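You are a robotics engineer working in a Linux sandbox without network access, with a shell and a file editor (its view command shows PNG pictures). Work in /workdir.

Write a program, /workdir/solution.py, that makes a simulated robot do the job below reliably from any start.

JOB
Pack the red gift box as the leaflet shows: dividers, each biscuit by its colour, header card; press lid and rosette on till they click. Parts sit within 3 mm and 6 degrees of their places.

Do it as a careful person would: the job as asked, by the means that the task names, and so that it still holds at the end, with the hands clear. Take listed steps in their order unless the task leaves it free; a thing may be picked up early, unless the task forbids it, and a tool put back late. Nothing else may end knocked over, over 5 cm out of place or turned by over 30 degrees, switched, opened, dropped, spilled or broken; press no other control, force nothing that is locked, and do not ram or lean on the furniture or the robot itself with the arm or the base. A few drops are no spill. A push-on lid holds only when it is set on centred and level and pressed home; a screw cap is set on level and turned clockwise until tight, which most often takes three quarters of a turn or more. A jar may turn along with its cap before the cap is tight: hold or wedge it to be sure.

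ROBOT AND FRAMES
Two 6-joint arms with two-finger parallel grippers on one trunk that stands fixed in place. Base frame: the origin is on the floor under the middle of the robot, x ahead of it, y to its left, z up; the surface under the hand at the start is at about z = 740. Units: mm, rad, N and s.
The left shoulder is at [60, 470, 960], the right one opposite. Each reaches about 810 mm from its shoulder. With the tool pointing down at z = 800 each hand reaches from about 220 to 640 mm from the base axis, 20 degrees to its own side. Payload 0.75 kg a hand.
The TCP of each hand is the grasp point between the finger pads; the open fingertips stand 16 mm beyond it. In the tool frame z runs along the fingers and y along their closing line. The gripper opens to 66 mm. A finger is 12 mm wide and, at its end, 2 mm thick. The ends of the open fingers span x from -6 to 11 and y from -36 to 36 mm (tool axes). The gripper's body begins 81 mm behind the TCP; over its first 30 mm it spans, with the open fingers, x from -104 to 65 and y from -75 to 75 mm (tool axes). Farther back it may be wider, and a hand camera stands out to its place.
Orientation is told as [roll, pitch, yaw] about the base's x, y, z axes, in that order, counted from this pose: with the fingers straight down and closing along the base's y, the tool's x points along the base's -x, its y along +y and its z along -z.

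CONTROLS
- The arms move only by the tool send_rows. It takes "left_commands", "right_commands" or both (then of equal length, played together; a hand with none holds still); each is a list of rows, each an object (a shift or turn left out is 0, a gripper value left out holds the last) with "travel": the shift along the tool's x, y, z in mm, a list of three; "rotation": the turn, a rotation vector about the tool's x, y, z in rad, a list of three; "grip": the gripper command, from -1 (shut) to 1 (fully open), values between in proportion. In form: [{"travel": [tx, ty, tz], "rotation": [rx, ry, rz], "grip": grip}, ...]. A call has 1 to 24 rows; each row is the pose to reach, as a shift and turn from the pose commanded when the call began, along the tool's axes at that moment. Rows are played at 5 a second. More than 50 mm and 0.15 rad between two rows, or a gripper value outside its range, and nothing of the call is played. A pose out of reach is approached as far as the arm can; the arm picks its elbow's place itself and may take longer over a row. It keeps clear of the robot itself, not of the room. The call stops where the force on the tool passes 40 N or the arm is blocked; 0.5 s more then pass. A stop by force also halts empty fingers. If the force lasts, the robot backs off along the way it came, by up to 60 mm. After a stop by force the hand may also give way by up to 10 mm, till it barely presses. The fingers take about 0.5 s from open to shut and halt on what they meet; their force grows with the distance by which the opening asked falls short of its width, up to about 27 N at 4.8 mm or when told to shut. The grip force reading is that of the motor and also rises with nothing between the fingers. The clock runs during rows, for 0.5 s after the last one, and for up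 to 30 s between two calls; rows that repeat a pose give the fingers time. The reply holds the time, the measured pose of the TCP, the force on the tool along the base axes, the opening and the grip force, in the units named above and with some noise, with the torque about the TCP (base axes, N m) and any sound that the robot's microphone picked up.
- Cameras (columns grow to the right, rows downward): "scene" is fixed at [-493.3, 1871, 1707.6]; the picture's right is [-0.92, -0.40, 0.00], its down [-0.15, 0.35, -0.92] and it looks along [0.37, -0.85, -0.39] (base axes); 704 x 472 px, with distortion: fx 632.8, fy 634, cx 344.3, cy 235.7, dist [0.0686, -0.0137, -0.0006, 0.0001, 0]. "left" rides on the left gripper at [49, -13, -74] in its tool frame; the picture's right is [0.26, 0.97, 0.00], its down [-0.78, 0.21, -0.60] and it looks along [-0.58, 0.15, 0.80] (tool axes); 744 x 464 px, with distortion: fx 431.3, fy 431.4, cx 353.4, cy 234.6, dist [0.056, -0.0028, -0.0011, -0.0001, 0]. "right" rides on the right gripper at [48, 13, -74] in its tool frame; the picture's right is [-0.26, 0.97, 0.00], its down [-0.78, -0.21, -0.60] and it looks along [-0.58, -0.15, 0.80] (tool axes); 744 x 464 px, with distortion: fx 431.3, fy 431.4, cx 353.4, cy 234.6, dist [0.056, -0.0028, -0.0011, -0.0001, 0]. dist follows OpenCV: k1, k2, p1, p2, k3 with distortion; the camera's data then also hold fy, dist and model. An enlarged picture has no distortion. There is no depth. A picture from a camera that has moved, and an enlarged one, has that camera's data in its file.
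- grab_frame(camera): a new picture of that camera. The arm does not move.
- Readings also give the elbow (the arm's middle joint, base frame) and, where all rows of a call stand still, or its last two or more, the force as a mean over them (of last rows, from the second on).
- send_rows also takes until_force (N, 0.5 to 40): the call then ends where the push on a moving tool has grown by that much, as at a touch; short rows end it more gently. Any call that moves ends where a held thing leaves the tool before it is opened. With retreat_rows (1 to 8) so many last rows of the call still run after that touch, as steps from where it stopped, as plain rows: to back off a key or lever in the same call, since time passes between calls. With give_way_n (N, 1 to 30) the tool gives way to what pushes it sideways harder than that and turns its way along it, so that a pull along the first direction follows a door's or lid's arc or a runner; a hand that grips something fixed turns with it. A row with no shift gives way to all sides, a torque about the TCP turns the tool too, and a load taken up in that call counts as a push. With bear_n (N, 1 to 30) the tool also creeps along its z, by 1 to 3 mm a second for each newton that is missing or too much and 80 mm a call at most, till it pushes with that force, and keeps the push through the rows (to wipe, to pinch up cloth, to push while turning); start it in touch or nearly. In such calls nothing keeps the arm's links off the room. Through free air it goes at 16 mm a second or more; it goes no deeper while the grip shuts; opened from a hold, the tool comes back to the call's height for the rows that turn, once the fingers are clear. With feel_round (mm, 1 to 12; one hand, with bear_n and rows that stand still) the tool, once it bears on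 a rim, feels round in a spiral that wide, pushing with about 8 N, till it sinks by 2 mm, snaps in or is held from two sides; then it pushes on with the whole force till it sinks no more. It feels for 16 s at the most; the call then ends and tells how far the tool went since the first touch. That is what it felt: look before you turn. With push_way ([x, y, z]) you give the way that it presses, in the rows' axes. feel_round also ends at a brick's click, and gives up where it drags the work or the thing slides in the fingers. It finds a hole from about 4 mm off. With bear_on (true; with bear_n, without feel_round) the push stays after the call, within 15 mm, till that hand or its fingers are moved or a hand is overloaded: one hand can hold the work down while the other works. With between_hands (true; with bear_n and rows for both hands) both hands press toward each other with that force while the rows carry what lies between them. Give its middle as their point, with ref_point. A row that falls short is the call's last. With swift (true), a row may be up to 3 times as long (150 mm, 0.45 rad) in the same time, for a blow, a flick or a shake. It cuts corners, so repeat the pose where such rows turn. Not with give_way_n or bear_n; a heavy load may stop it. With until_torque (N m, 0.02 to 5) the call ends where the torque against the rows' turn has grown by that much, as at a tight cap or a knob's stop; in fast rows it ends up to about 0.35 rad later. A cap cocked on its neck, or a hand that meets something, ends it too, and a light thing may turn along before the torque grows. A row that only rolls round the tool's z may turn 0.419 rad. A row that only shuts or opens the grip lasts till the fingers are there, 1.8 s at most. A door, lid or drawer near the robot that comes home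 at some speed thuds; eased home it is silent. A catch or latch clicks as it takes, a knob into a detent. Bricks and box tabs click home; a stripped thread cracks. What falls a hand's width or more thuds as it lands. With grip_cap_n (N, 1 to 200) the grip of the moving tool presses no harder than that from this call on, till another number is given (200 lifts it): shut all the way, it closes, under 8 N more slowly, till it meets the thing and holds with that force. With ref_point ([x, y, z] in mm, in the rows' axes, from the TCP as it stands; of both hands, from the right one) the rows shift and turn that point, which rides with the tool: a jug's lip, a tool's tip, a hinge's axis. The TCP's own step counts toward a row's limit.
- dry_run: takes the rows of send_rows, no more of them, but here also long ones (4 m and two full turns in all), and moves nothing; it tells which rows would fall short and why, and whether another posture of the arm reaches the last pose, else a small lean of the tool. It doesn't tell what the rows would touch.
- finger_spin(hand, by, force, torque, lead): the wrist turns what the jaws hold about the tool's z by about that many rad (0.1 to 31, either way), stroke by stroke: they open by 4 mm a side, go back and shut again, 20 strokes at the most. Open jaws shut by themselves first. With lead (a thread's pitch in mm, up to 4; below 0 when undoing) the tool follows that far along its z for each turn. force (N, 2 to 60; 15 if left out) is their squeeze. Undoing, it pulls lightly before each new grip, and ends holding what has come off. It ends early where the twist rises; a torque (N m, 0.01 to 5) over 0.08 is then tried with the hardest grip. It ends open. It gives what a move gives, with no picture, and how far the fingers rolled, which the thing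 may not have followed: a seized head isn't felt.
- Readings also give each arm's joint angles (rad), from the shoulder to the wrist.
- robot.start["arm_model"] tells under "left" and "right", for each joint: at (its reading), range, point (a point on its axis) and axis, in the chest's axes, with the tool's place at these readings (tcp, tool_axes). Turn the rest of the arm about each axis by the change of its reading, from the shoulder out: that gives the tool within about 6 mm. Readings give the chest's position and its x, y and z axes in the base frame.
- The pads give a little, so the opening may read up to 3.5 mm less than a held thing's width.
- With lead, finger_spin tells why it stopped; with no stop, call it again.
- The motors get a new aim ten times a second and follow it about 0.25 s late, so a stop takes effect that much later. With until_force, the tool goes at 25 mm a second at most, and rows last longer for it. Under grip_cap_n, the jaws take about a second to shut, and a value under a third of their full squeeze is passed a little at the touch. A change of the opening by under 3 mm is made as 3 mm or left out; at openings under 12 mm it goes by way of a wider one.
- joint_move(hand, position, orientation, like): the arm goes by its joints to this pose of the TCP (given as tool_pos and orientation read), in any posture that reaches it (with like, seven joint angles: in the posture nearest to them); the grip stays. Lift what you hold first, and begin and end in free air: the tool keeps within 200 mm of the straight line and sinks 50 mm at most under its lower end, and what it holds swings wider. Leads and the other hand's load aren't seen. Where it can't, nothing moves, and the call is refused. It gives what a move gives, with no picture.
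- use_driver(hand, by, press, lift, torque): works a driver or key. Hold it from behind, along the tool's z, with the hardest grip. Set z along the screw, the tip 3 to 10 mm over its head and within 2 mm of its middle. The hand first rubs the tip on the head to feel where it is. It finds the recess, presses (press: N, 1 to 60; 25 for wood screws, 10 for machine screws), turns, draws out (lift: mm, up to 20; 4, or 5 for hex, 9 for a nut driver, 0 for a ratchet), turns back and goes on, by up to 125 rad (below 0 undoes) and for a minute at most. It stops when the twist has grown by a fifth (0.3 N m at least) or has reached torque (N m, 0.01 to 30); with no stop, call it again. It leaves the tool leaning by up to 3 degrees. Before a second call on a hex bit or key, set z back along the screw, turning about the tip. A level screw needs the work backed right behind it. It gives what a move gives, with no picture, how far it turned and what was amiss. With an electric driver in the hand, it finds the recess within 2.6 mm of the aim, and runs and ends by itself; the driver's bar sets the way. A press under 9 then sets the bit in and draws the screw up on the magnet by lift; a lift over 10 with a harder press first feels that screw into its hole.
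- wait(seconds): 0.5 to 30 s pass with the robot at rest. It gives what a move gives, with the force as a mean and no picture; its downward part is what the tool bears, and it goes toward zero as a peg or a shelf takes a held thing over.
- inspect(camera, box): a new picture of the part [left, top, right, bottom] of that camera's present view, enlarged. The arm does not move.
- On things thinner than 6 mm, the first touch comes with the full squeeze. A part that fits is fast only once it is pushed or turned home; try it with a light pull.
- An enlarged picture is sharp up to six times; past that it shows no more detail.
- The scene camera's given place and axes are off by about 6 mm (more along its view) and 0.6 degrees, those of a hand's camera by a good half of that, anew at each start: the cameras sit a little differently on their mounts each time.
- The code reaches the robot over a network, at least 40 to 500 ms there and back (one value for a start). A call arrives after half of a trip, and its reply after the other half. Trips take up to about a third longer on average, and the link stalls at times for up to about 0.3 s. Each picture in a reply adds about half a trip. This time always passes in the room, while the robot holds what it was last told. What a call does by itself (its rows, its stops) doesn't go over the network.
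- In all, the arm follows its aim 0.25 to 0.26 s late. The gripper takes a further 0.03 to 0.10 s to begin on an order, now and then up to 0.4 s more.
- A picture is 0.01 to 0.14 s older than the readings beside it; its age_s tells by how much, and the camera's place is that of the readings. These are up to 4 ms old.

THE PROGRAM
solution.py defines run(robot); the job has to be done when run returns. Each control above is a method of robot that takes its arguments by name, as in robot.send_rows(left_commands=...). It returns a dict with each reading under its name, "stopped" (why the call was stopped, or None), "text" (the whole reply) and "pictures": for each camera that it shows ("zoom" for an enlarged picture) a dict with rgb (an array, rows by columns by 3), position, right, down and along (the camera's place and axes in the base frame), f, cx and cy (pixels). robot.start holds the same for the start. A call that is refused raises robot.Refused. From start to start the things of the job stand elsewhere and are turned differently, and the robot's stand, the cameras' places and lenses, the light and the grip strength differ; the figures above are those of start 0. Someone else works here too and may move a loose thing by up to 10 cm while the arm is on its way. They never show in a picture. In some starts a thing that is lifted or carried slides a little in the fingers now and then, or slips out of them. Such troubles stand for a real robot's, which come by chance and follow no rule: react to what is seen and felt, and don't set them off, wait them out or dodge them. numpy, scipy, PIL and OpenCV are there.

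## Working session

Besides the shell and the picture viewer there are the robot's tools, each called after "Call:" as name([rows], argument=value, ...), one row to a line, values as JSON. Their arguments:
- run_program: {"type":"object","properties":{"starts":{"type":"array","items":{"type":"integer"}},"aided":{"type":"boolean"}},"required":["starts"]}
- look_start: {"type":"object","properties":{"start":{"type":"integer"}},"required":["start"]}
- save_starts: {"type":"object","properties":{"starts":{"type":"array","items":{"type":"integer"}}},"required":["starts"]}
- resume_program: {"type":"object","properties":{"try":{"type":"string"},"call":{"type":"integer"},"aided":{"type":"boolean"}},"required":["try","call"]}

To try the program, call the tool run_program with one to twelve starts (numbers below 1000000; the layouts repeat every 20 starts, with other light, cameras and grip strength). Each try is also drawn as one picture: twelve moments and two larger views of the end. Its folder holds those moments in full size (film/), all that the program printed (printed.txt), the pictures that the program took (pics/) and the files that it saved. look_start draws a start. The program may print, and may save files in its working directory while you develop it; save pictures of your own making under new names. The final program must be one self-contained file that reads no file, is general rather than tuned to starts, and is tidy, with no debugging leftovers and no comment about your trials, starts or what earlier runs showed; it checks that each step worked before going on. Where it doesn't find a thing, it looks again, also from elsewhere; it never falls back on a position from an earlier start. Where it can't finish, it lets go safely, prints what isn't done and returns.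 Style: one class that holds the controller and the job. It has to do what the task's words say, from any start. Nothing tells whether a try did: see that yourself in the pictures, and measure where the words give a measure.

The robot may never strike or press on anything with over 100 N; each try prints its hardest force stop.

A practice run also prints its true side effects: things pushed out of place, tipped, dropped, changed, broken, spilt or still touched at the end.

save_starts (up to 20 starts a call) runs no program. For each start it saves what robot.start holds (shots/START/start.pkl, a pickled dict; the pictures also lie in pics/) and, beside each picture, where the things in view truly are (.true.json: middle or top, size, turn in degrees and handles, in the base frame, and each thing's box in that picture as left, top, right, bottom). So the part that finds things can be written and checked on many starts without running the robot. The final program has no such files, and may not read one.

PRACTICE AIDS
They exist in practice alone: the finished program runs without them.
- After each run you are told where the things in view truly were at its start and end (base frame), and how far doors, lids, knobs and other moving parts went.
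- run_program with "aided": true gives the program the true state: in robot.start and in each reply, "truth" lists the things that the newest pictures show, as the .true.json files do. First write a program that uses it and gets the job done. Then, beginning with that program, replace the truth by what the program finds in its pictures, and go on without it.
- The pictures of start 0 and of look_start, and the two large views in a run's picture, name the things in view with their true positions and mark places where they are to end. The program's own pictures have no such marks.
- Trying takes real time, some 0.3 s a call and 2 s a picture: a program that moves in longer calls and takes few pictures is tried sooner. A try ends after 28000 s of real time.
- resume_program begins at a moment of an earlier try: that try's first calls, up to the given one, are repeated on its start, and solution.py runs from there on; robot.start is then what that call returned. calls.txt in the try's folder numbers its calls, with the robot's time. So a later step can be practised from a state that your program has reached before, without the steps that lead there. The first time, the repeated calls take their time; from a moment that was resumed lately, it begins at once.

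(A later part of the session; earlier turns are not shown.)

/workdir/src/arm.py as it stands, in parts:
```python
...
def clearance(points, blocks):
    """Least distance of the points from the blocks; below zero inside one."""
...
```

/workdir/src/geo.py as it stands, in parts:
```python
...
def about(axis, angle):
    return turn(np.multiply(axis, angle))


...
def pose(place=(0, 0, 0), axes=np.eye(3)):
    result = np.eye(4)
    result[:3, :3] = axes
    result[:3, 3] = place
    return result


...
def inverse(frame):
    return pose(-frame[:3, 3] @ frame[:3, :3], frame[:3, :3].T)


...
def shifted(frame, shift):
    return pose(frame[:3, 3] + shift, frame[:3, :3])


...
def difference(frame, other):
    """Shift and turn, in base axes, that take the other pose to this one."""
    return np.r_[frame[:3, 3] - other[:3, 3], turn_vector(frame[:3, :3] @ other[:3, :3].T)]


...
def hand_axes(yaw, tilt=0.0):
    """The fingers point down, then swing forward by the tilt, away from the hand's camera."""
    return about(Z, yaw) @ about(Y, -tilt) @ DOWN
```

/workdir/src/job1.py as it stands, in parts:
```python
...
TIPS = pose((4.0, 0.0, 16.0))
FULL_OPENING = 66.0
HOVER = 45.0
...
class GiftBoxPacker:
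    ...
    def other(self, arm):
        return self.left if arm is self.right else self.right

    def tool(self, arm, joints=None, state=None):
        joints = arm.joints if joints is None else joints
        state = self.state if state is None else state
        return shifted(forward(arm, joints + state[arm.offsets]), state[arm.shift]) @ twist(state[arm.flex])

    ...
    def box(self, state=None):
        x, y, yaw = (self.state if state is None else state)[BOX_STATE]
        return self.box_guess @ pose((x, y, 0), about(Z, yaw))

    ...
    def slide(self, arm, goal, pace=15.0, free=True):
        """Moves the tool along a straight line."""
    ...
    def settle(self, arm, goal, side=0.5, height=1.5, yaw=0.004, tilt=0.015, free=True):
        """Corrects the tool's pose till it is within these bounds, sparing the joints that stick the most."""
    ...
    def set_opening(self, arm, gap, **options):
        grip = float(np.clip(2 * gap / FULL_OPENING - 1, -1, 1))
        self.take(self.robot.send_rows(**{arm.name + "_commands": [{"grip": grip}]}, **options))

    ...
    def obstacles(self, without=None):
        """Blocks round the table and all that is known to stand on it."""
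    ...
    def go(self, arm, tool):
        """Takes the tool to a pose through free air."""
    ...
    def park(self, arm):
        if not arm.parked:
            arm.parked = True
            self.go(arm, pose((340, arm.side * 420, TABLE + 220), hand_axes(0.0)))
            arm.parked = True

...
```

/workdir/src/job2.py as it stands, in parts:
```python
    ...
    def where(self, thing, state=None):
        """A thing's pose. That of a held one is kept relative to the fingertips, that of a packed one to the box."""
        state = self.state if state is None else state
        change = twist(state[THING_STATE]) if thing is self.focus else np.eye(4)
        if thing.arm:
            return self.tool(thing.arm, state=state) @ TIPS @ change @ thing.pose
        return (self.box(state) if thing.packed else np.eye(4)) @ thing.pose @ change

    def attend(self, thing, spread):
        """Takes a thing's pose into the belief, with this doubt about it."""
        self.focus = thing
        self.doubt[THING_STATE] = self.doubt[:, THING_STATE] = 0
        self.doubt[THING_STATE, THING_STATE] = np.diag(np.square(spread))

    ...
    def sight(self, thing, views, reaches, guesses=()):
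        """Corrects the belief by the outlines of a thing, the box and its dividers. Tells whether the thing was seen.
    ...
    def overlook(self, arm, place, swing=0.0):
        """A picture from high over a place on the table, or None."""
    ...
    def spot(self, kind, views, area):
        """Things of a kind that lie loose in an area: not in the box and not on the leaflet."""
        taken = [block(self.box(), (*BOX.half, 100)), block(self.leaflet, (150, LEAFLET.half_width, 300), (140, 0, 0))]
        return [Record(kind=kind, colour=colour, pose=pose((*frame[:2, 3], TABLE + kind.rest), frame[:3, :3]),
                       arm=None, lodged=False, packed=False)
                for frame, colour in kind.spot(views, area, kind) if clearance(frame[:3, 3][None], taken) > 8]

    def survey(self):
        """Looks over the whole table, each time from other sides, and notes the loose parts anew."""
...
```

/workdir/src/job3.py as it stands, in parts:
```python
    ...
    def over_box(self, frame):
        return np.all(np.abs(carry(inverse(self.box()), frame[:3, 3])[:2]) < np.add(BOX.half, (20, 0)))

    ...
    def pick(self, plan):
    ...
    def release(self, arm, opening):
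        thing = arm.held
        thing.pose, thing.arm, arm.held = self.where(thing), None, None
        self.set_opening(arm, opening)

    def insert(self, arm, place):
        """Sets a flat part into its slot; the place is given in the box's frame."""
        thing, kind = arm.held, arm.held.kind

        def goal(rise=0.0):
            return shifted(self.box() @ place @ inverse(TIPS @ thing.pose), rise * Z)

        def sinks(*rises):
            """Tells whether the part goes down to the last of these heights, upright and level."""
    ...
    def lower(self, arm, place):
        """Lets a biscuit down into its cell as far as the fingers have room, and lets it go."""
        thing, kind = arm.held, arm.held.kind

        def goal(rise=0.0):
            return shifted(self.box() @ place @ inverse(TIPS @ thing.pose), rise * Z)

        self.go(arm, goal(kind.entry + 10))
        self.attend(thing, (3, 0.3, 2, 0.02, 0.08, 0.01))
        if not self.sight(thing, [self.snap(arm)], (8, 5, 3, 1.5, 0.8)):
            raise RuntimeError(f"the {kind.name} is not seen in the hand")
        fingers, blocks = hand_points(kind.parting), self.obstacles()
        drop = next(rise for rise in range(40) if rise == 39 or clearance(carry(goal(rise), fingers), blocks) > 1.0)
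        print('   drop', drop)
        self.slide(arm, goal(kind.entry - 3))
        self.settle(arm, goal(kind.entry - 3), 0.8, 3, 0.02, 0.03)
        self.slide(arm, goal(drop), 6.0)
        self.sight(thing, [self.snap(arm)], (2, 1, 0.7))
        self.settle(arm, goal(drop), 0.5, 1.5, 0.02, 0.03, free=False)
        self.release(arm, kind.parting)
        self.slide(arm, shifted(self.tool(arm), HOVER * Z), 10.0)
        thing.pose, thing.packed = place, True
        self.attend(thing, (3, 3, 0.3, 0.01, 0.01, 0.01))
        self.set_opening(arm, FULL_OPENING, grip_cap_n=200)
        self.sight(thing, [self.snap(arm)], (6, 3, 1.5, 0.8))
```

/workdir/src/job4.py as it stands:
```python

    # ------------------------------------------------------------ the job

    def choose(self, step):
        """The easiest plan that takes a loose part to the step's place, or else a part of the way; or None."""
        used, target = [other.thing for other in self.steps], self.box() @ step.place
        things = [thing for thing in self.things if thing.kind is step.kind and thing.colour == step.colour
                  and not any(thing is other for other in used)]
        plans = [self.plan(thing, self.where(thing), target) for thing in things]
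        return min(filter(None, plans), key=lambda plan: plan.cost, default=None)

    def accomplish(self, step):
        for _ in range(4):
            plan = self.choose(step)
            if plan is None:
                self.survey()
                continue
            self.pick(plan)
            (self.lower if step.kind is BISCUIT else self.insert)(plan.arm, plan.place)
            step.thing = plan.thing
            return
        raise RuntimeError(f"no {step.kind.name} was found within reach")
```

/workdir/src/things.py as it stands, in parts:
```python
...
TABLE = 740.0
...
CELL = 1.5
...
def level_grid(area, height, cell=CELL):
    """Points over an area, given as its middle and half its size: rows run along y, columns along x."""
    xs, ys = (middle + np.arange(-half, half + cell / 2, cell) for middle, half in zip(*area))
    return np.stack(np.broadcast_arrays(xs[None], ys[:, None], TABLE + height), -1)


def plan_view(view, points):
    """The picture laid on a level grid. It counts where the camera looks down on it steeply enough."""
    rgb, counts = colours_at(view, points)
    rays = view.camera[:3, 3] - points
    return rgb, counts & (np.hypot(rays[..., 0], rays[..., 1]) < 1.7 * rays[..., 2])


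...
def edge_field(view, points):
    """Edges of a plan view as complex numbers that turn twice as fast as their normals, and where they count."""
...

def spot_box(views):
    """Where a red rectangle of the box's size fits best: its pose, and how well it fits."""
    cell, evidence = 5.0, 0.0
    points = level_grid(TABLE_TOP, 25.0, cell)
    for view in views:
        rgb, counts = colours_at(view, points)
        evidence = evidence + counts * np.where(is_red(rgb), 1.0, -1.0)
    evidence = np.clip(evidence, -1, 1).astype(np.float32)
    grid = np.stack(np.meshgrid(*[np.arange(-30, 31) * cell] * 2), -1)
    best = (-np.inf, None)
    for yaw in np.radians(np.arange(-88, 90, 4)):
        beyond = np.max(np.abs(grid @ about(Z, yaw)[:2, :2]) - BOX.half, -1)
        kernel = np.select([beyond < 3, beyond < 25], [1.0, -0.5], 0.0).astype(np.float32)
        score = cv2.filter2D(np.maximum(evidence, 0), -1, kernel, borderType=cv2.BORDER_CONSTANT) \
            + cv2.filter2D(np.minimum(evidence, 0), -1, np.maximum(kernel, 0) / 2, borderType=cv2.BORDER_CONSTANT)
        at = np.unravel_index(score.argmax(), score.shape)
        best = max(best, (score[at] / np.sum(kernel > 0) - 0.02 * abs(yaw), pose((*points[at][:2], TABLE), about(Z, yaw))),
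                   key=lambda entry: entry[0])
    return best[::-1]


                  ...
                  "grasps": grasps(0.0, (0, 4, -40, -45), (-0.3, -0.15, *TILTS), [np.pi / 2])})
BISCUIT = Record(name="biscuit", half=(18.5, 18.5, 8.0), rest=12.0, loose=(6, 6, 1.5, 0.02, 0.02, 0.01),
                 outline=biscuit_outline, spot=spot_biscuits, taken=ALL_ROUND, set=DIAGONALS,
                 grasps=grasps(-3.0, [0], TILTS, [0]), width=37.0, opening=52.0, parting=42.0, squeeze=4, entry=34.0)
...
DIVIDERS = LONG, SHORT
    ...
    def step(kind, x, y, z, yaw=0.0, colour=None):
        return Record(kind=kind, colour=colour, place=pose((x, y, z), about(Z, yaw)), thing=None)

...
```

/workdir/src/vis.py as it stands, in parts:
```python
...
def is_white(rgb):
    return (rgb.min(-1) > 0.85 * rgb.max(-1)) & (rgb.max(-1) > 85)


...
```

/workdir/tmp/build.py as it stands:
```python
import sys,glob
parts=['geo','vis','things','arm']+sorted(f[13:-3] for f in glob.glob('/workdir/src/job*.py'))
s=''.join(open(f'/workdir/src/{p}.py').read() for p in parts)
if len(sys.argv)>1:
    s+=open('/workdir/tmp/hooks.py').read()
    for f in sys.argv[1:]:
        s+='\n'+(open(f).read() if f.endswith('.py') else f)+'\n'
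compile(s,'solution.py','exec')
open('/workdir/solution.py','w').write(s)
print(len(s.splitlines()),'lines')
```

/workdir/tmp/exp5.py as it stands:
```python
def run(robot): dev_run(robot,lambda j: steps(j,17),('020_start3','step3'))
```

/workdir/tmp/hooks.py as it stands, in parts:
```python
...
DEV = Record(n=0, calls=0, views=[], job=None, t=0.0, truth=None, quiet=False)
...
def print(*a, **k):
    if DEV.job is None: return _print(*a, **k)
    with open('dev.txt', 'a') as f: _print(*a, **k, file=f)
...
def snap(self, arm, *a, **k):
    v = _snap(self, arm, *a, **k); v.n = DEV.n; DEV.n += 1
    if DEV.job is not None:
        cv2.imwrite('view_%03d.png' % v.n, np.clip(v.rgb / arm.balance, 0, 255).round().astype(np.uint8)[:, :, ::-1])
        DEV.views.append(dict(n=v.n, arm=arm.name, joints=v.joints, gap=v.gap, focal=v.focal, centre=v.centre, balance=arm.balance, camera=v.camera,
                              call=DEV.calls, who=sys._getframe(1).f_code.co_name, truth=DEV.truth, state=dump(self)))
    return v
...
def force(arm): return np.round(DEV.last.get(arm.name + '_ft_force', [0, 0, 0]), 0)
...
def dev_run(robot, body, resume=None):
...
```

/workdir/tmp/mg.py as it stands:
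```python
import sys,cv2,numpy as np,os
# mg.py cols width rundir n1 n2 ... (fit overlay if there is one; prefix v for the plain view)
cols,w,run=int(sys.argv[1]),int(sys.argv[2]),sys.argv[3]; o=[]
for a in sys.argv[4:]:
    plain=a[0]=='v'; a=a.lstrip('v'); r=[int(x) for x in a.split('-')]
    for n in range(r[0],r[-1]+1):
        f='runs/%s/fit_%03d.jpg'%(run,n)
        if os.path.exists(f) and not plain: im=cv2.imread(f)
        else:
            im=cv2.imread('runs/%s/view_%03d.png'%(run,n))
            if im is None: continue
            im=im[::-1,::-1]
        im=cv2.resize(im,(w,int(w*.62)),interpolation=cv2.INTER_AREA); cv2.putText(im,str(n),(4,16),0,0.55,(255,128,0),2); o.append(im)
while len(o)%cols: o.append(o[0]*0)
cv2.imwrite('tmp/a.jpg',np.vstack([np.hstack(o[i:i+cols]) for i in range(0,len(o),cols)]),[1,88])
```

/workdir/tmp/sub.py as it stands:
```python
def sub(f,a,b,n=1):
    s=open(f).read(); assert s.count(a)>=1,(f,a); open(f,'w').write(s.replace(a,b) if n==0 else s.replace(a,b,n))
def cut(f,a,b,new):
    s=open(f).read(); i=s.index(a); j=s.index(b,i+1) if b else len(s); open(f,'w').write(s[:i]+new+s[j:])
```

```bash
cd /workdir; grep -v 'settle\|slide\|fit' runs/021_start3/dev.txt | awk '/PICK biscuit/{b=1} b||/sinks|PICK|False|Error|mark|^long/' | cut -c1-160
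```

```text
long (419 -103 1) long (467 -102 1) short(443 -103 -89) short(443 -55 -89) short(269 -347 0) card(285 -102 0) lid(511 -393 1) roset(286 -484 0) brown(460 154 0)
PICK short divider None right cost 0.8 at [ 269. -347.] offset 0.0 tilt 0.00 call 234 view 12
   sinks 20.0 True [0.0 0.5 0.3 | -0.1 0.2 0.3]
   sinks 0 True [0.4 0.3 -0.9 | 1.1 0.2 0.5]
== mark step4 call 269 t 457 view 23 cpu 14
PICK biscuit brown left cost 2.0 at [381.5 208. ] offset 0.0 tilt 0.15 call 269 view 23
   sight True v23 62/69 rest 44/50 s1 86% in box [-60.2 310.3 13.0 | 0.5 -0.2 -45.0] 
   sight True v24 37/51 rest 81/85 s7 72% in box [-47.5 72.2 58.3 | 0.5 0.8 -44.8] in hand [-0.4 -0.1 -1.1 | -0.1 1.5 0.0]
   drop 26
   sight True v25 26/29 rest 71/80 s3 94% in box [-47.0 73.3 37.8 | 0.2 0.3 -45.0] in hand [-0.3 -0.2 -1.3 | -0.2 1.9 0.0]
   sight True v26 34/55 rest 143/177 s2 60% in box [-47.4 69.3 12.0 | 0.1 -0.0 -45.0] 
== mark step5 call 301 t 509 view 27 cpu 17
PICK biscuit pink right cost 2.0 at [341.  67.] offset 0.0 tilt 0.15 call 301 view 27
   sight True v27 57/63 rest 0/0 s2 92% in box [-101.6 168.1 12.9 | 0.3 -1.6 60.0] 
   sight True v28 50/55 rest 103/170 s8 87% in box [-46.1 20.1 50.7 | 2.2 -7.1 44.3] in hand [1.7 -0.3 3.5 | 0.7 -7.5 -0.0]
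   drop 18
   sight True v29 39/29 rest 73/102 s4 139% in box [-48.5 23.0 28.6 | -0.1 -2.5 44.9] in hand [1.4 -0.4 4.2 | 1.7 -10.0 -0.1]
   sight True v30 42/47 rest 134/215 s7 84% in box [-49.0 23.3 12.1 | 0.0 -0.3 45.0] 
== mark step6 call 332 t 564 view 31 cpu 19
PICK biscuit green right cost 3.2 at [329. 133.] offset 0.0 tilt 0.45 call 332 view 31
   sight True v31 49/49 rest 0/0 s1 103% in box [-113.9 234.0 11.7 | -0.1 -0.8 60.0] 
   sight True v32 58/53 rest 69/135 s10 107% in box [-47.8 -24.0 56.1 | 1.6 -3.2 134.9] in hand [1.8 0.1 -0.3 | 1.9 -2.5 -0.2]
   drop 22
   sight True v33 46/47 rest 78/91 s9 99% in box [-48.3 -25.8 32.1 | -1.5 -0.6 134.6] in hand [2.0 0.2 -0.7 | 2.8 -1.8 -0.3]
   sight True v34 32/37 rest 111/159 s1 90% in box [-47.6 -23.7 11.9 | 0.0 -0.0 135.0] 
== mark step7 call 352 t 598 view 35 cpu 22
box [ 441.99 -102.21] leaflet [156.3  -28.21] 0
long (418 -102 0) long (466 -102 0) short(442 -102 -90) short(442 -55 -90) short(442 -150 -90) pink(393 -79 45) brown(395 -33 -45) green(394 -126 135) card(275 
box [ 442.04 -102.22] leaflet [156.25 -28.18] 0
long (418 -102 0) long (466 -102 0) short(442 -102 -90) short(442 -55 -90) short(442 -150 -90) pink(393 -79 45) brown(395 -33 -45) green(394 -126 135) card(285 
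box [ 442.02 -102.24] leaflet [156.28 -28.15] 0
long (418 -102 0) long (466 -102 0) short(442 -102 -90) short(442 -55 -90) short(442 -150 -90) pink(393 -79 45) brown(395 -33 -45) green(394 -126 135) lid(511 -
box [ 442.04 -102.26] leaflet [156.25 -28.14] 0
long (418 -102 0) long (466 -102 0) short(442 -102 -90) short(442 -55 -90) short(442 -150 -90) pink(393 -79 45) brown(395 -33 -45) green(394 -126 135) card(275 
  dev_run:1504
  <lambda>:1509
  steps:1495
  accomplish:1400
 RuntimeError('no biscuit was found within reach')
calls 465 views 83 cpu 59
```

```bash
cd /workdir; python tmp/mg.py 3 500 021_start3 24-26 28-30 32-34; sed -n '/PICK biscuit/,/step7/p' runs/021_start3/dev.txt | grep 'settle\|slide' | cut -c1-90 | tail -22
```

```text
   settle 4 True [0.3 0.2 -0.5 | 0.1 0.2 -0.0]
   slide True [-1.6 0.3 -6.1 | 0.5 0.4 -0.3] [ 11. -14.  -2.] gap 41.9 call 299
   slide True [2.0 -2.7 -1.5 | -0.3 0.0 0.1] [ 5.  8. -1.] gap 51.8 call 307
   settle 2 True [-0.8 -0.8 -1.2 | -0.2 -0.0 0.1]
   slide True [2.5 -0.3 0.6 | 0.1 0.0 -0.4] [ 8. 14. -1.] gap 51.8 call 310
   settle 7 False [1.1 2.5 2.6 | 0.1 -0.2 -0.0]
   slide True [2.3 -0.1 -3.2 | -0.0 0.0 0.0] [ 7. 14. -1.] gap 36.2 call 319
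   slide True [0.7 -0.8 0.4 | 0.2 -0.0 -0.0] [ 2.  2. -0.] gap 36.2 call 322
   settle 0 True [0.7 -0.8 0.4 | 0.2 -0.0 -0.0]
   slide True [-1.2 -0.6 -0.6 | -0.0 -0.0 -0.0] [-3. -4. -0.] gap 36.2 call 323
   settle 4 True [0.2 -0.3 -0.3 | 0.8 -0.7 -0.2]
   slide True [-0.2 -0.3 -2.9 | -0.1 0.1 0.0] [10. 12.  0.] gap 42.1 call 330
   slide True [0.5 -0.9 0.0 | -0.2 0.1 -0.2] [ -7. -16.   0.] gap 52.1 call 337
   settle 0 True [0.5 -0.9 0.0 | -0.2 0.1 -0.2]
   slide True [-0.1 0.6 0.7 | -0.1 0.1 -0.3] [ 5. 13. -1.] gap 52.1 call 338
   settle 0 True [-0.1 0.6 0.7 | -0.1 0.1 -0.3]
   slide True [-0.4 0.4 -1.6 | -0.2 0.0 0.1] [-2. -5. -2.] gap 35.4 call 340
   slide True [1.6 -0.2 0.2 | 0.1 -0.2 -0.2] [ 2.  0. -1.] gap 35.4 call 344
   settle 1 True [0.4 0.8 0.1 | 0.1 -0.2 0.0]
   slide True [0.0 -1.3 -2.3 | -0.1 0.2 0.0] [-2. -1. -2.] gap 35.4 call 346
   settle 1 True [-0.2 -0.2 1.0 | 0.3 -1.0 -0.4]
   slide True [0.1 -0.6 -2.3 | -0.1 0.0 -0.1] [ 1.  1. -3.] gap 42.4 call 350
```

View /workdir/tmp/a.jpg

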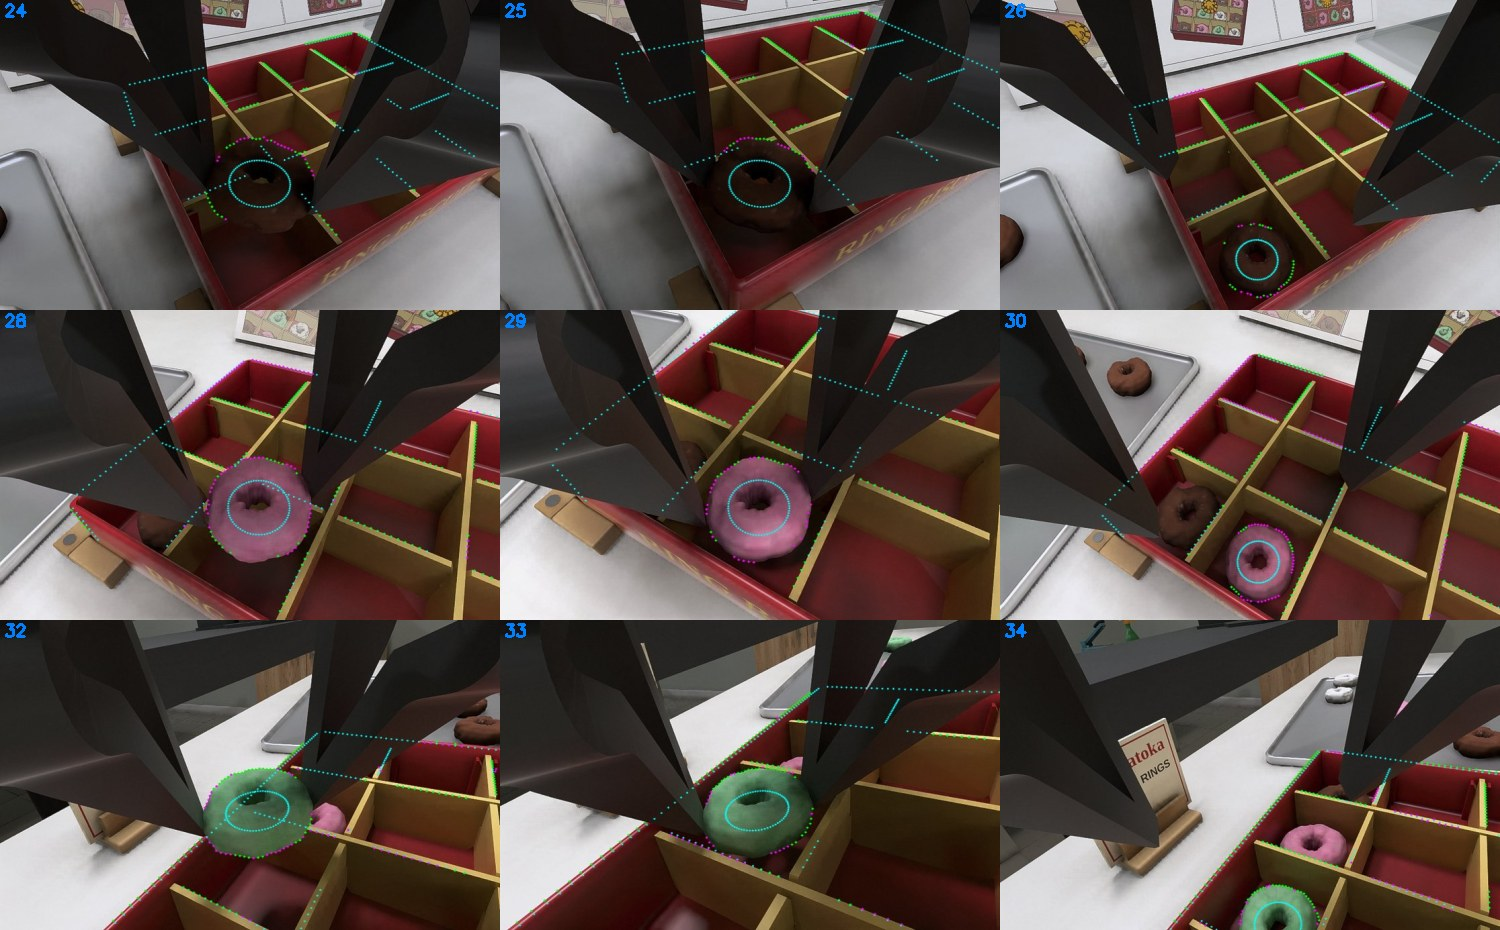

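```bash
cd /workdir; python - <<'E'
exec(open('tmp/sub.py').read())
sub('src/things.py','def spot_box(','''def bare_spots(views, area, radius):
    """Places round which the pictures show a plain surface, nearest to the robot's middle line first."""
    points = level_grid(area, 2.0)
    field, seen = (sum(layers) for layers in zip(*(edge_field(view, points) for view in views)))
    plain = sum(is_white(rgb) & counts for rgb, counts in (plan_view(view, points) for view in views)) > 0
    plain &= (seen > 0) & (np.abs(field) < 0.3 * seen)
    room = CELL * cv2.distanceTransform(np.pad(plain, 1).astype(np.uint8), cv2.DIST_L2, 5)[1:-1, 1:-1]
    return sorted(points[::12, ::12][room[::12, ::12] > radius], key=lambda point: point[0] + 1.5 * abs(point[1]))


def spot_box(''')
cut('src/job4.py','    def choose',None,'''    def stopovers(self, step):
        """Poses at which a part can be set down and taken anew: a slot that is still empty, or a bare spot."""
        kind = step.kind
        if kind in DIVIDERS:
            return [self.box() @ other.place for other in self.steps
                    if other.kind is kind and other.thing is None and other is not step]
        for arm in self.arms:
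            self.set_opening(arm, FULL_OPENING, grip_cap_n=200)
        views = [self.overlook(arm, (350, arm.side * 70)) for arm in self.arms]
        spots = bare_spots([view for view in views if view], ((390, 0), (130, 220)), kind.half[0] + 12)
        blocks = self.obstacles()[1:]
        return [pose((*spot[:2], TABLE + kind.half[2] + 2)) for spot in spots if clearance(spot[None], blocks) > kind.half[0] + 15]

    def choose(self, step):
        """The easiest plan that takes a loose part to the step's place, or else to a stopover; or None."""
        def easiest(target):
            plans = [self.plan(thing, self.where(thing), target) for thing in things]
            return min(filter(None, plans), key=lambda plan: plan.cost, default=None)

        things = [thing for thing in self.things if thing.kind is step.kind and thing.colour == step.colour
                  and not any(thing is other.thing for other in self.steps)]
        target = self.box() @ step.place
        direct = easiest(target)
        if direct or not things:
            return direct
        relays = []
        for stopover in self.stopovers(step):
            second = self.plan(things[0], stopover, target)
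            first = second and easiest(stopover)
            if first:
                relays.append((first.cost + second.cost, first))
            if len(relays) == 6:
                break
        return min(relays, key=lambda relay: relay[0], default=(0, None))[1]

    def accomplish(self, step):
        for _ in range(4):
            plan = self.choose(step)
            if plan is None:
                self.survey()
                continue
            self.pick(plan)
            if not self.over_box(self.box() @ plan.place):
                self.set_down(plan.arm, plan.place)
            else:
                (self.lower if step.kind is BISCUIT else self.insert)(plan.arm, plan.place)
            if np.linalg.norm((plan.place - step.place)[:3, 3]) < 1:
                step.thing = plan.thing
                return
        raise RuntimeError(f"no {step.kind.name} was found within reach")
''')
sub('src/job3.py','(3, 0.3, 2, 0.02, 0.08, 0.01)','(3, 0.3, 1.5, 0.01, 0.02, 0.01)')
sub('src/job3.py','    def insert(self','''    def set_down(self, arm, place):
        """Sets the part down outside the box; the place is given in the box's frame."""
        goal = self.box() @ place @ inverse(TIPS @ arm.held.pose)
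        self.go(arm, shifted(goal, HOVER * Z))
        self.slide(arm, goal, 8.0, free=False)
        self.release(arm, arm.held.kind.opening)
        self.slide(arm, shifted(self.tool(arm), HOVER * Z), 10.0)

    def insert(self''')
sub('src/things.py','loose=(6, 6, 1.5, 0.02, 0.02, 0.01)','loose=(6, 6, 1.5, 0.01, 0.01, 0.01)')
E
echo "def run(robot): dev_run(robot,lambda j: steps(j,17),('021_start3','step7'))" > tmp/exp5.py; python tmp/build.py tmp/exp5.py
```

```text
1559 lines
```

Call:
resume_program(try="021_start3", call=352)

```text
start 3: the program ran to its end; ended at 921 s after 176 calls; force stops 0; side effects: none; picture: runs/022_start3/film.png
truly, at the start (base frame, mm): long divider middle [364.0, -350.0, 762.0], turned -90.0 degrees; long divider middle [396.0, -350.0, 762.0], turned -90.0 degrees; short divider middle [268.0, -350.0, 762.0], turned -90.0 degrees; short divider middle [300.0, -350.0, 762.0], turned -90.0 degrees; short divider middle [332.0, -350.0, 762.0], turned -90.0 degrees; iced biscuit middle [381.0, 205.0, 752.0], turned -128.0 degrees; iced biscuit middle [339.0, 63.0, 752.0], turned -33.0 degrees; iced biscuit middle [326.0, 128.0, 752.0], turned -16.0 degrees; iced biscuit middle [303.0, 262.0, 752.0], turned 45.0 degrees; iced biscuit middle [394.0, 142.0, 752.0], turned 37.0 degrees; iced biscuit middle [369.0, 270.0, 752.0], turned 174.0 degrees; iced biscuit middle [316.0, 193.0, 752.0], turned -35.0 degrees; iced biscuit middle [457.0, 152.0, 752.0], turned -82.0 degrees; iced biscuit middle [448.0, 216.0, 752.0], turned 138.0 degrees; iced biscuit middle [403.0, 72.0, 752.0], turned -102.0 degrees; iced biscuit middle [469.0, 84.0, 752.0], turned -110.0 degrees
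truly, at the end (base frame, mm): long divider middle [465.0, -105.0, 758.0], turned -90.0 degrees; long divider middle [417.0, -105.0, 758.0], turned -90.0 degrees; short divider middle [441.0, -153.0, 758.0], turned -180.0 degrees; short divider middle [441.0, -57.0, 758.0], turned -179.0 degrees; short divider middle [441.0, -105.0, 758.0], turned -180.0 degrees; iced biscuit middle [391.0, -82.0, 752.0], turned -48.0 degrees; iced biscuit middle [394.0, -130.0, 752.0], turned 61.0 degrees; iced biscuit middle [392.0, -178.0, 752.0], turned 16.0 degrees; iced biscuit middle [394.0, 142.0, 752.0], turned 37.0 degrees; iced biscuit middle [369.0, 270.0, 752.0], turned 174.0 degrees; iced biscuit middle [316.0, 193.0, 752.0], turned -35.0 degrees; iced biscuit middle [457.0, 152.0, 752.0], turned -82.0 degrees; iced biscuit middle [403.0, 72.0, 752.0], turned -102.0 degrees; iced biscuit middle [469.0, 84.0, 752.0], turned -110.0 degrees; iced biscuit middle [442.0, -31.0, 752.0], turned -112.0 degrees; header card middle [282.0, -105.0, 783.0], turned -90.0 degrees
EXC RuntimeError('the right arm cannot reach along its way')
```

```bash
cd /workdir; grep -v 'settle\|slide\|fit' runs/022_start3/dev.txt | sed 's/| [^]]*\]/]/g' | cut -c1-130
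```

```text
box [ 442.01 -102.28] leaflet [156.28 -28.11] 0
long (418 -102 0) long (466 -102 0) short(442 -102 -90) short(442 -55 -90) short(442 -150 -90) pink(393 -79 45) brown(395 -33 -45)
PICK biscuit white left cost 0.8 at [305.  263.5] offset 0.0 tilt 0.00 call 393 view 16
   sight True v16 63/67 rest 9/9 s4 96% in box [-136.1 365.2 9.4 ] 
PICK biscuit white right cost 2.1 at [331.04  68.8 ] offset 0.0 tilt 0.15 call 407 view 17
   sight True v17 68/72 rest 0/0 s3 96% in box [-110.1 176.1 8.3 ] 
   sight True v18 60/54 rest 77/102 s22 104% in box [-51.4 -76.9 57.1 ] in hand [2.4 0.2 -3.4 ]
   drop 26
   sight True v19 48/34 rest 59/67 s8 136% in box [-47.3 -71.8 34.9 ] in hand [2.1 0.2 -3.5 ]
   sight False v20 18/40 rest 143/183 s2 29% in box [-47.7 -71.5 12.0 ] 
== mark step8 call 432 t 750 view 21 cpu 22
PICK biscuit pink left cost 0.8 at [440. 283.] offset 0.0 tilt 0.00 call 438 view 23
   sight True v23 66/68 rest 0/0 s1 94% in box [-3.8 385.5 12.9 ] 
PICK biscuit pink right cost 1.7 at [333.76  67.27] offset 0.0 tilt 0.15 call 451 view 24
   sight True v24 60/61 rest 0/0 s1 100% in box [-109.4 169.9 13.5 ] 
   sight True v25 54/49 rest 70/108 s8 113% in box [-2.8 70.8 54.1 ] in hand [-0.9 0.2 0.3 ]
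   drop 22
   sight True v26 31/29 rest 62/81 s10 110% in box [-0.5 70.6 33.0 ] in hand [-0.7 0.2 -0.0 ]
   sight True v27 28/31 rest 86/118 s6 95% in box [1.2 73.8 12.3 ] 
== mark step9 call 485 t 845 view 28 cpu 30
PICK biscuit green left cost 2.8 at [450.5 218.5] offset 0.0 tilt 0.45 call 485 view 28
   sight True v28 58/55 rest 0/0 s0 107% in box [7.9 320.1 11.9 ] 
   sight True v29 59/45 rest 113/176 s9 127% in box [-0.1 25.2 58.8 ] in hand [1.3 -0.2 0.3 ]
   drop 21
   sight True v30 51/40 rest 73/80 s3 131% in box [1.7 22.8 33.7 ] in hand [1.2 -0.2 0.3 ]
   sight True v31 32/29 rest 122/199 s2 99% in box [0.1 22.8 11.9 ] 
== mark step10 call 520 t 903 view 32 cpu 32
PICK biscuit white right cost 1.8 at [404.   74.5] offset 0.0 tilt 0.30 call 520 view 32
   sight True v32 65/66 rest 0/0 s10 100% in box [-35.2 181.6 8.1 ] 
  dev_run:1553
  <lambda>:1558
  steps:1544
  accomplish:1441
  pick:1518
  pick:1300
  g:1505
 RuntimeError('the right arm cannot reach along its way')
calls 528 views 33 cpu 33
```

```bash
cd /workdir; python - <<'E'
exec(open('tmp/sub.py').read())
sub('src/things.py','loose=(6, 6, 1.5, 0.01, 0.01, 0.01)','loose=(6, 6, 0.5, 0.01, 0.01, 0.01)')
E
cat > tmp/exp8.py <<'E'
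def body(job):
    job.park(job.right); arm=job.left
    t=min((t for t in job.things if t.colour=='green' and not t.packed),key=lambda t:np.linalg.norm(t.pose[:2,3]-(370,270)))
    home=t.pose[:3,3].copy(); home[2]=TABLE+12; DEV.quiet=True
    def look(g):
        job.set_opening(arm,66,grip_cap_n=200); job.attend(t,t.kind.loose); return job.sight(t,[job.snap(arm)],(10,6,3,1.5,1))
    for h,part in ((-3,42),(0,42),(2.5,42),(2.5,48),(0,48)):
        g=pose((0,0,h),hand_axes(0,0.15)); out=[]
        t.pose=pose(t.pose[:3,3],about(Z,-0.6))
        goal=lambda r: shifted(job.where(t)@g@inverse(TIPS),r*Z)
        job.go(arm,goal(45)); look(g)
        for k in range(5):
            job.set_opening(arm,52); job.slide(arm,goal(0),8.); job.settle(arm,goal(0),.6,1.,.02)
            job.set_opening(arm,0,grip_cap_n=4); gap=arm.gap
            held=inverse(job.tool(arm)@TIPS)@job.where(t)
            t.pose,t.arm,arm.held=pose(held[:3,3]*(1,0,1),g[:3,:3].T),arm,t
            up=pose(home+(20-h)*Z,about(Z,-0.6))@inverse(TIPS@t.pose)
            job.slide(arm,up,8.,free=False); gap2=arm.gap
            job.release(arm,part); p=t.pose[:3,3].copy(); t.pose=pose((*p[:2],TABLE+12),about(Z,-0.6))
            job.slide(arm,goal(45)); ok=look(g)
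            d=(t.pose[:3,3]-p)@about(Z,-0.6)
            out.append('(%.1f %.1f g%.1f/%.1f%s)'%(d[0],d[1],gap,gap2,'' if ok else ' LOST'))
        print('RES',h,part,*out)
    g=pose((0,0,8),hand_axes(0,0.15))
    for depth,d in ((4,(3,0,0)),(4,(0,-3,0)),(8,(-3,0,0)),(8,(0,3,0)),(12,(3,3,0))):
        p=t.pose[:3,3].copy(); T=job.where(t)@g@inverse(TIPS)
        job.set_opening(arm,0); job.slide(arm,shifted(T,4*Z)); job.settle(arm,shifted(T,4*Z))
        job.slide(arm,shifted(T,-depth*Z),3.,free=False); a=difference(job.tool(arm),T)[:3]; f=force(arm)
        job.slide(arm,shifted(T,-depth*Z+d),1.,free=False); b=difference(job.tool(arm),T)[:3]
        job.slide(arm,shifted(job.tool(arm),45*Z)); look(g)
        print('RES nudge',depth,d,'down',a,f,'dragged',b,'moved',(t.pose[:3,3]-p)[:2])
def run(robot): dev_run(robot,body,('021_start3','step7'))
E
python tmp/build.py tmp/exp8.py
```

```text
1590 lines
```

Call:
resume_program(try="021_start3", call=352)

```text
start 3: the program ran to its end; ended at 1085 s after 315 calls; force stops 0; side effects: gift green broken; picture: runs/023_start3/film.png
truly, at the start (base frame, mm): long divider middle [364.0, -350.0, 762.0], turned -90.0 degrees; long divider middle [396.0, -350.0, 762.0], turned -90.0 degrees; short divider middle [268.0, -350.0, 762.0], turned -90.0 degrees; short divider middle [300.0, -350.0, 762.0], turned -90.0 degrees; short divider middle [332.0, -350.0, 762.0], turned -90.0 degrees; iced biscuit middle [381.0, 205.0, 752.0], turned -128.0 degrees; iced biscuit middle [339.0, 63.0, 752.0], turned -33.0 degrees; iced biscuit middle [326.0, 128.0, 752.0], turned -16.0 degrees; iced biscuit middle [303.0, 262.0, 752.0], turned 45.0 degrees; iced biscuit middle [394.0, 142.0, 752.0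], turned 37.0 degrees; iced biscuit middle [369.0, 270.0, 752.0], turned 174.0 degrees; iced biscuit middle [316.0, 193.0, 752.0], turned -35.0 degrees; iced biscuit middle [457.0, 152.0, 752.0], turned -82.0 degrees; iced biscuit middle [448.0, 216.0, 752.0], turned 138.0 degrees; iced biscuit middle [403.0, 72.0, 752.0], turned -102.0 degrees; iced biscuit middle [469.0, 84.0, 752.0], turned -110.0 degrees
truly, at the end (base frame, mm): long divider middle [465.0, -105.0, 758.0], turned -90.0 degrees; long divider middle [417.0, -105.0, 758.0], turned -90.0 degrees; short divider middle [441.0, -153.0, 758.0], turned -180.0 degrees; short divider middle [441.0, -57.0, 758.0], turned -180.0 degrees; short divider middle [441.0, -105.0, 758.0], turned -180.0 degrees; iced biscuit middle [394.0, -35.0, 752.0], turned -128.0 degrees; iced biscuit middle [392.0, -82.0, 752.0], turned -48.0 degrees; iced biscuit middle [395.0, -130.0, 752.0], turned 61.0 degrees; iced biscuit middle [303.0, 261.0, 752.0], turned 45.0 degrees; iced biscuit middle [395.0, 141.0, 752.0], turned 37.0 degrees; iced biscuit middle [-8500.0, 4950.0, -59992.0], turned 166.0 degrees; iced biscuit middle [316.0, 193.0, 752.0], turned -35.0 degrees; iced biscuit middle [458.0, 151.0, 752.0], turned -82.0 degrees; iced biscuit middle [449.0, 215.0, 752.0], turned 138.0 degrees; iced biscuit middle [403.0, 71.0, 752.0], turned -102.0 degrees; iced biscuit middle [470.0, 83.0, 752.0], turned -110.0 degrees
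```

```bash
cd /workdir; grep 'RES\|Error\|call .*stopped' runs/023_start3/dev.txt | cut -c1-230
```

```text
RES -3 42 (1.0 -0.8 g36.5/36.5) (-0.1 -0.5 g36.5/36.5) (1.5 -0.2 g36.5/36.5) (0.1 -0.8 g36.5/36.5) (1.4 -0.7 g36.5/36.5)
RES 0 42 (-0.3 -0.9 g36.2/36.2) (0.3 -0.6 g36.2/36.2) (0.3 -0.9 g36.2/36.2) (-0.2 -1.3 g36.2/36.2) (-0.2 -0.6 g36.2/36.2)
   call 467 send_rows stopped: stopped in row 4 (left hand): the held thing left the tool; the commanded pose is now the measured one | left joints allow a turn about the tool's z of: [2.967, -2.967] stopped in row 4 (left hand): 
   call 480 send_rows stopped: stopped in row 4 (left hand): the held thing left the tool; the commanded pose is now the measured one | left joints allow a turn about the tool's z of: [2.967, -2.967] stopped in row 4 (left hand): 
   call 490 send_rows stopped: stopped in row 4 (left hand): the held thing left the tool; the commanded pose is now the measured one | left joints allow a turn about the tool's z of: [2.967, -2.967] stopped in row 4 (left hand): 
   call 500 send_rows stopped: stopped in row 4 (left hand): the held thing left the tool; the commanded pose is now the measured one | left joints allow a turn about the tool's z of: [2.967, -2.967] stopped in row 4 (left hand): 
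   call 509 send_rows stopped: stopped in row 4 (left hand): the held thing left the tool; the commanded pose is now the measured one | left joints allow a turn about the tool's z of: [2.967, -2.967] stopped in row 4 (left hand): 
RES 2.5 42 (0.7 1.2 g34.8/1.4) (1.1 1.5 g33.8/14.6) (1.4 2.7 g34.8/15.9) (1.8 2.6 g34.3/5.7) (0.9 2.6 g33.8/13.2)
   call 523 send_rows stopped: stopped in row 3 (left hand): the held thing left the tool; the commanded pose is now the measured one | left joints allow a turn about the tool's z of: [2.967, -2.967] stopped in row 3 (left hand): 
   call 537 send_rows stopped: stopped in row 4 (left hand): the held thing left the tool; the commanded pose is now the measured one | left joints allow a turn about the tool's z of: [2.967, -2.967] stopped in row 4 (left hand): 
   call 546 send_rows stopped: stopped in row 4 (left hand): the held thing left the tool; the commanded pose is now the measured one | left joints allow a turn about the tool's z of: [2.967, -2.967] stopped in row 4 (left hand): 
   call 557 send_rows stopped: stopped in row 3 (left hand): the held thing left the tool; the commanded pose is now the measured one | left joints allow a turn about the tool's z of: [2.967, -2.967] stopped in row 3 (left hand): 
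   call 566 send_rows stopped: stopped in row 4 (left hand): the held thing left the tool; the commanded pose is now the measured one | left joints allow a turn about the tool's z of: [2.967, -2.967] stopped in row 4 (left hand): 
RES 2.5 48 (1.2 1.6 g31.9/0.8) (0.6 1.4 g33.8/0.0) (1.0 1.5 g31.9/18.9) (3.3 1.1 g34.0/10.8) (2.5 1.1 g32.4/13.5)
RES 0 48 (-0.1 -0.5 g35.9/35.9) (0.8 -1.1 g35.9/35.9) (0.1 -0.6 g35.6/35.6) (0.0 -0.8 g35.9/35.9) (0.3 -0.5 g35.6/35.6)
RES nudge 4 (3, 0, 0) down [ 2.12 -0.39 -0.52] [-3.  4.  2.] dragged [ 2.81 -1.05 -0.74] moved [ 0.17 -0.66]
RES nudge 4 (0, -3, 0) down [ 1.72 -0.85 -0.6 ] [ 0. -1.  1.] dragged [ 2.17 -3.54 -0.48] moved [ 0.23 -2.39]
RES nudge 8 (-3, 0, 0) down [ 3.36 -1.29 -0.94] [-0.  1. 12.] dragged [ 3.6  -2.12 -0.81] moved [ 1.47 -2.4 ]
   call 652 send_rows stopped: None | left joints allow a turn about the tool's z of: [2.967, -2.967] heard: crash
RES nudge 8 (0, 3, 0) down [ 2.58 -1.22 -0.66] [-8.  6. 13.] dragged [ 0.99  3.   -7.52] moved [1.06 0.15]
RES nudge 12 (3, 3, 0) down [ 2.78 -2.59 -9.85] [ 6. -3. -1.] dragged [  2.15   2.67 -12.17] moved [-0.98 -1.99]
```

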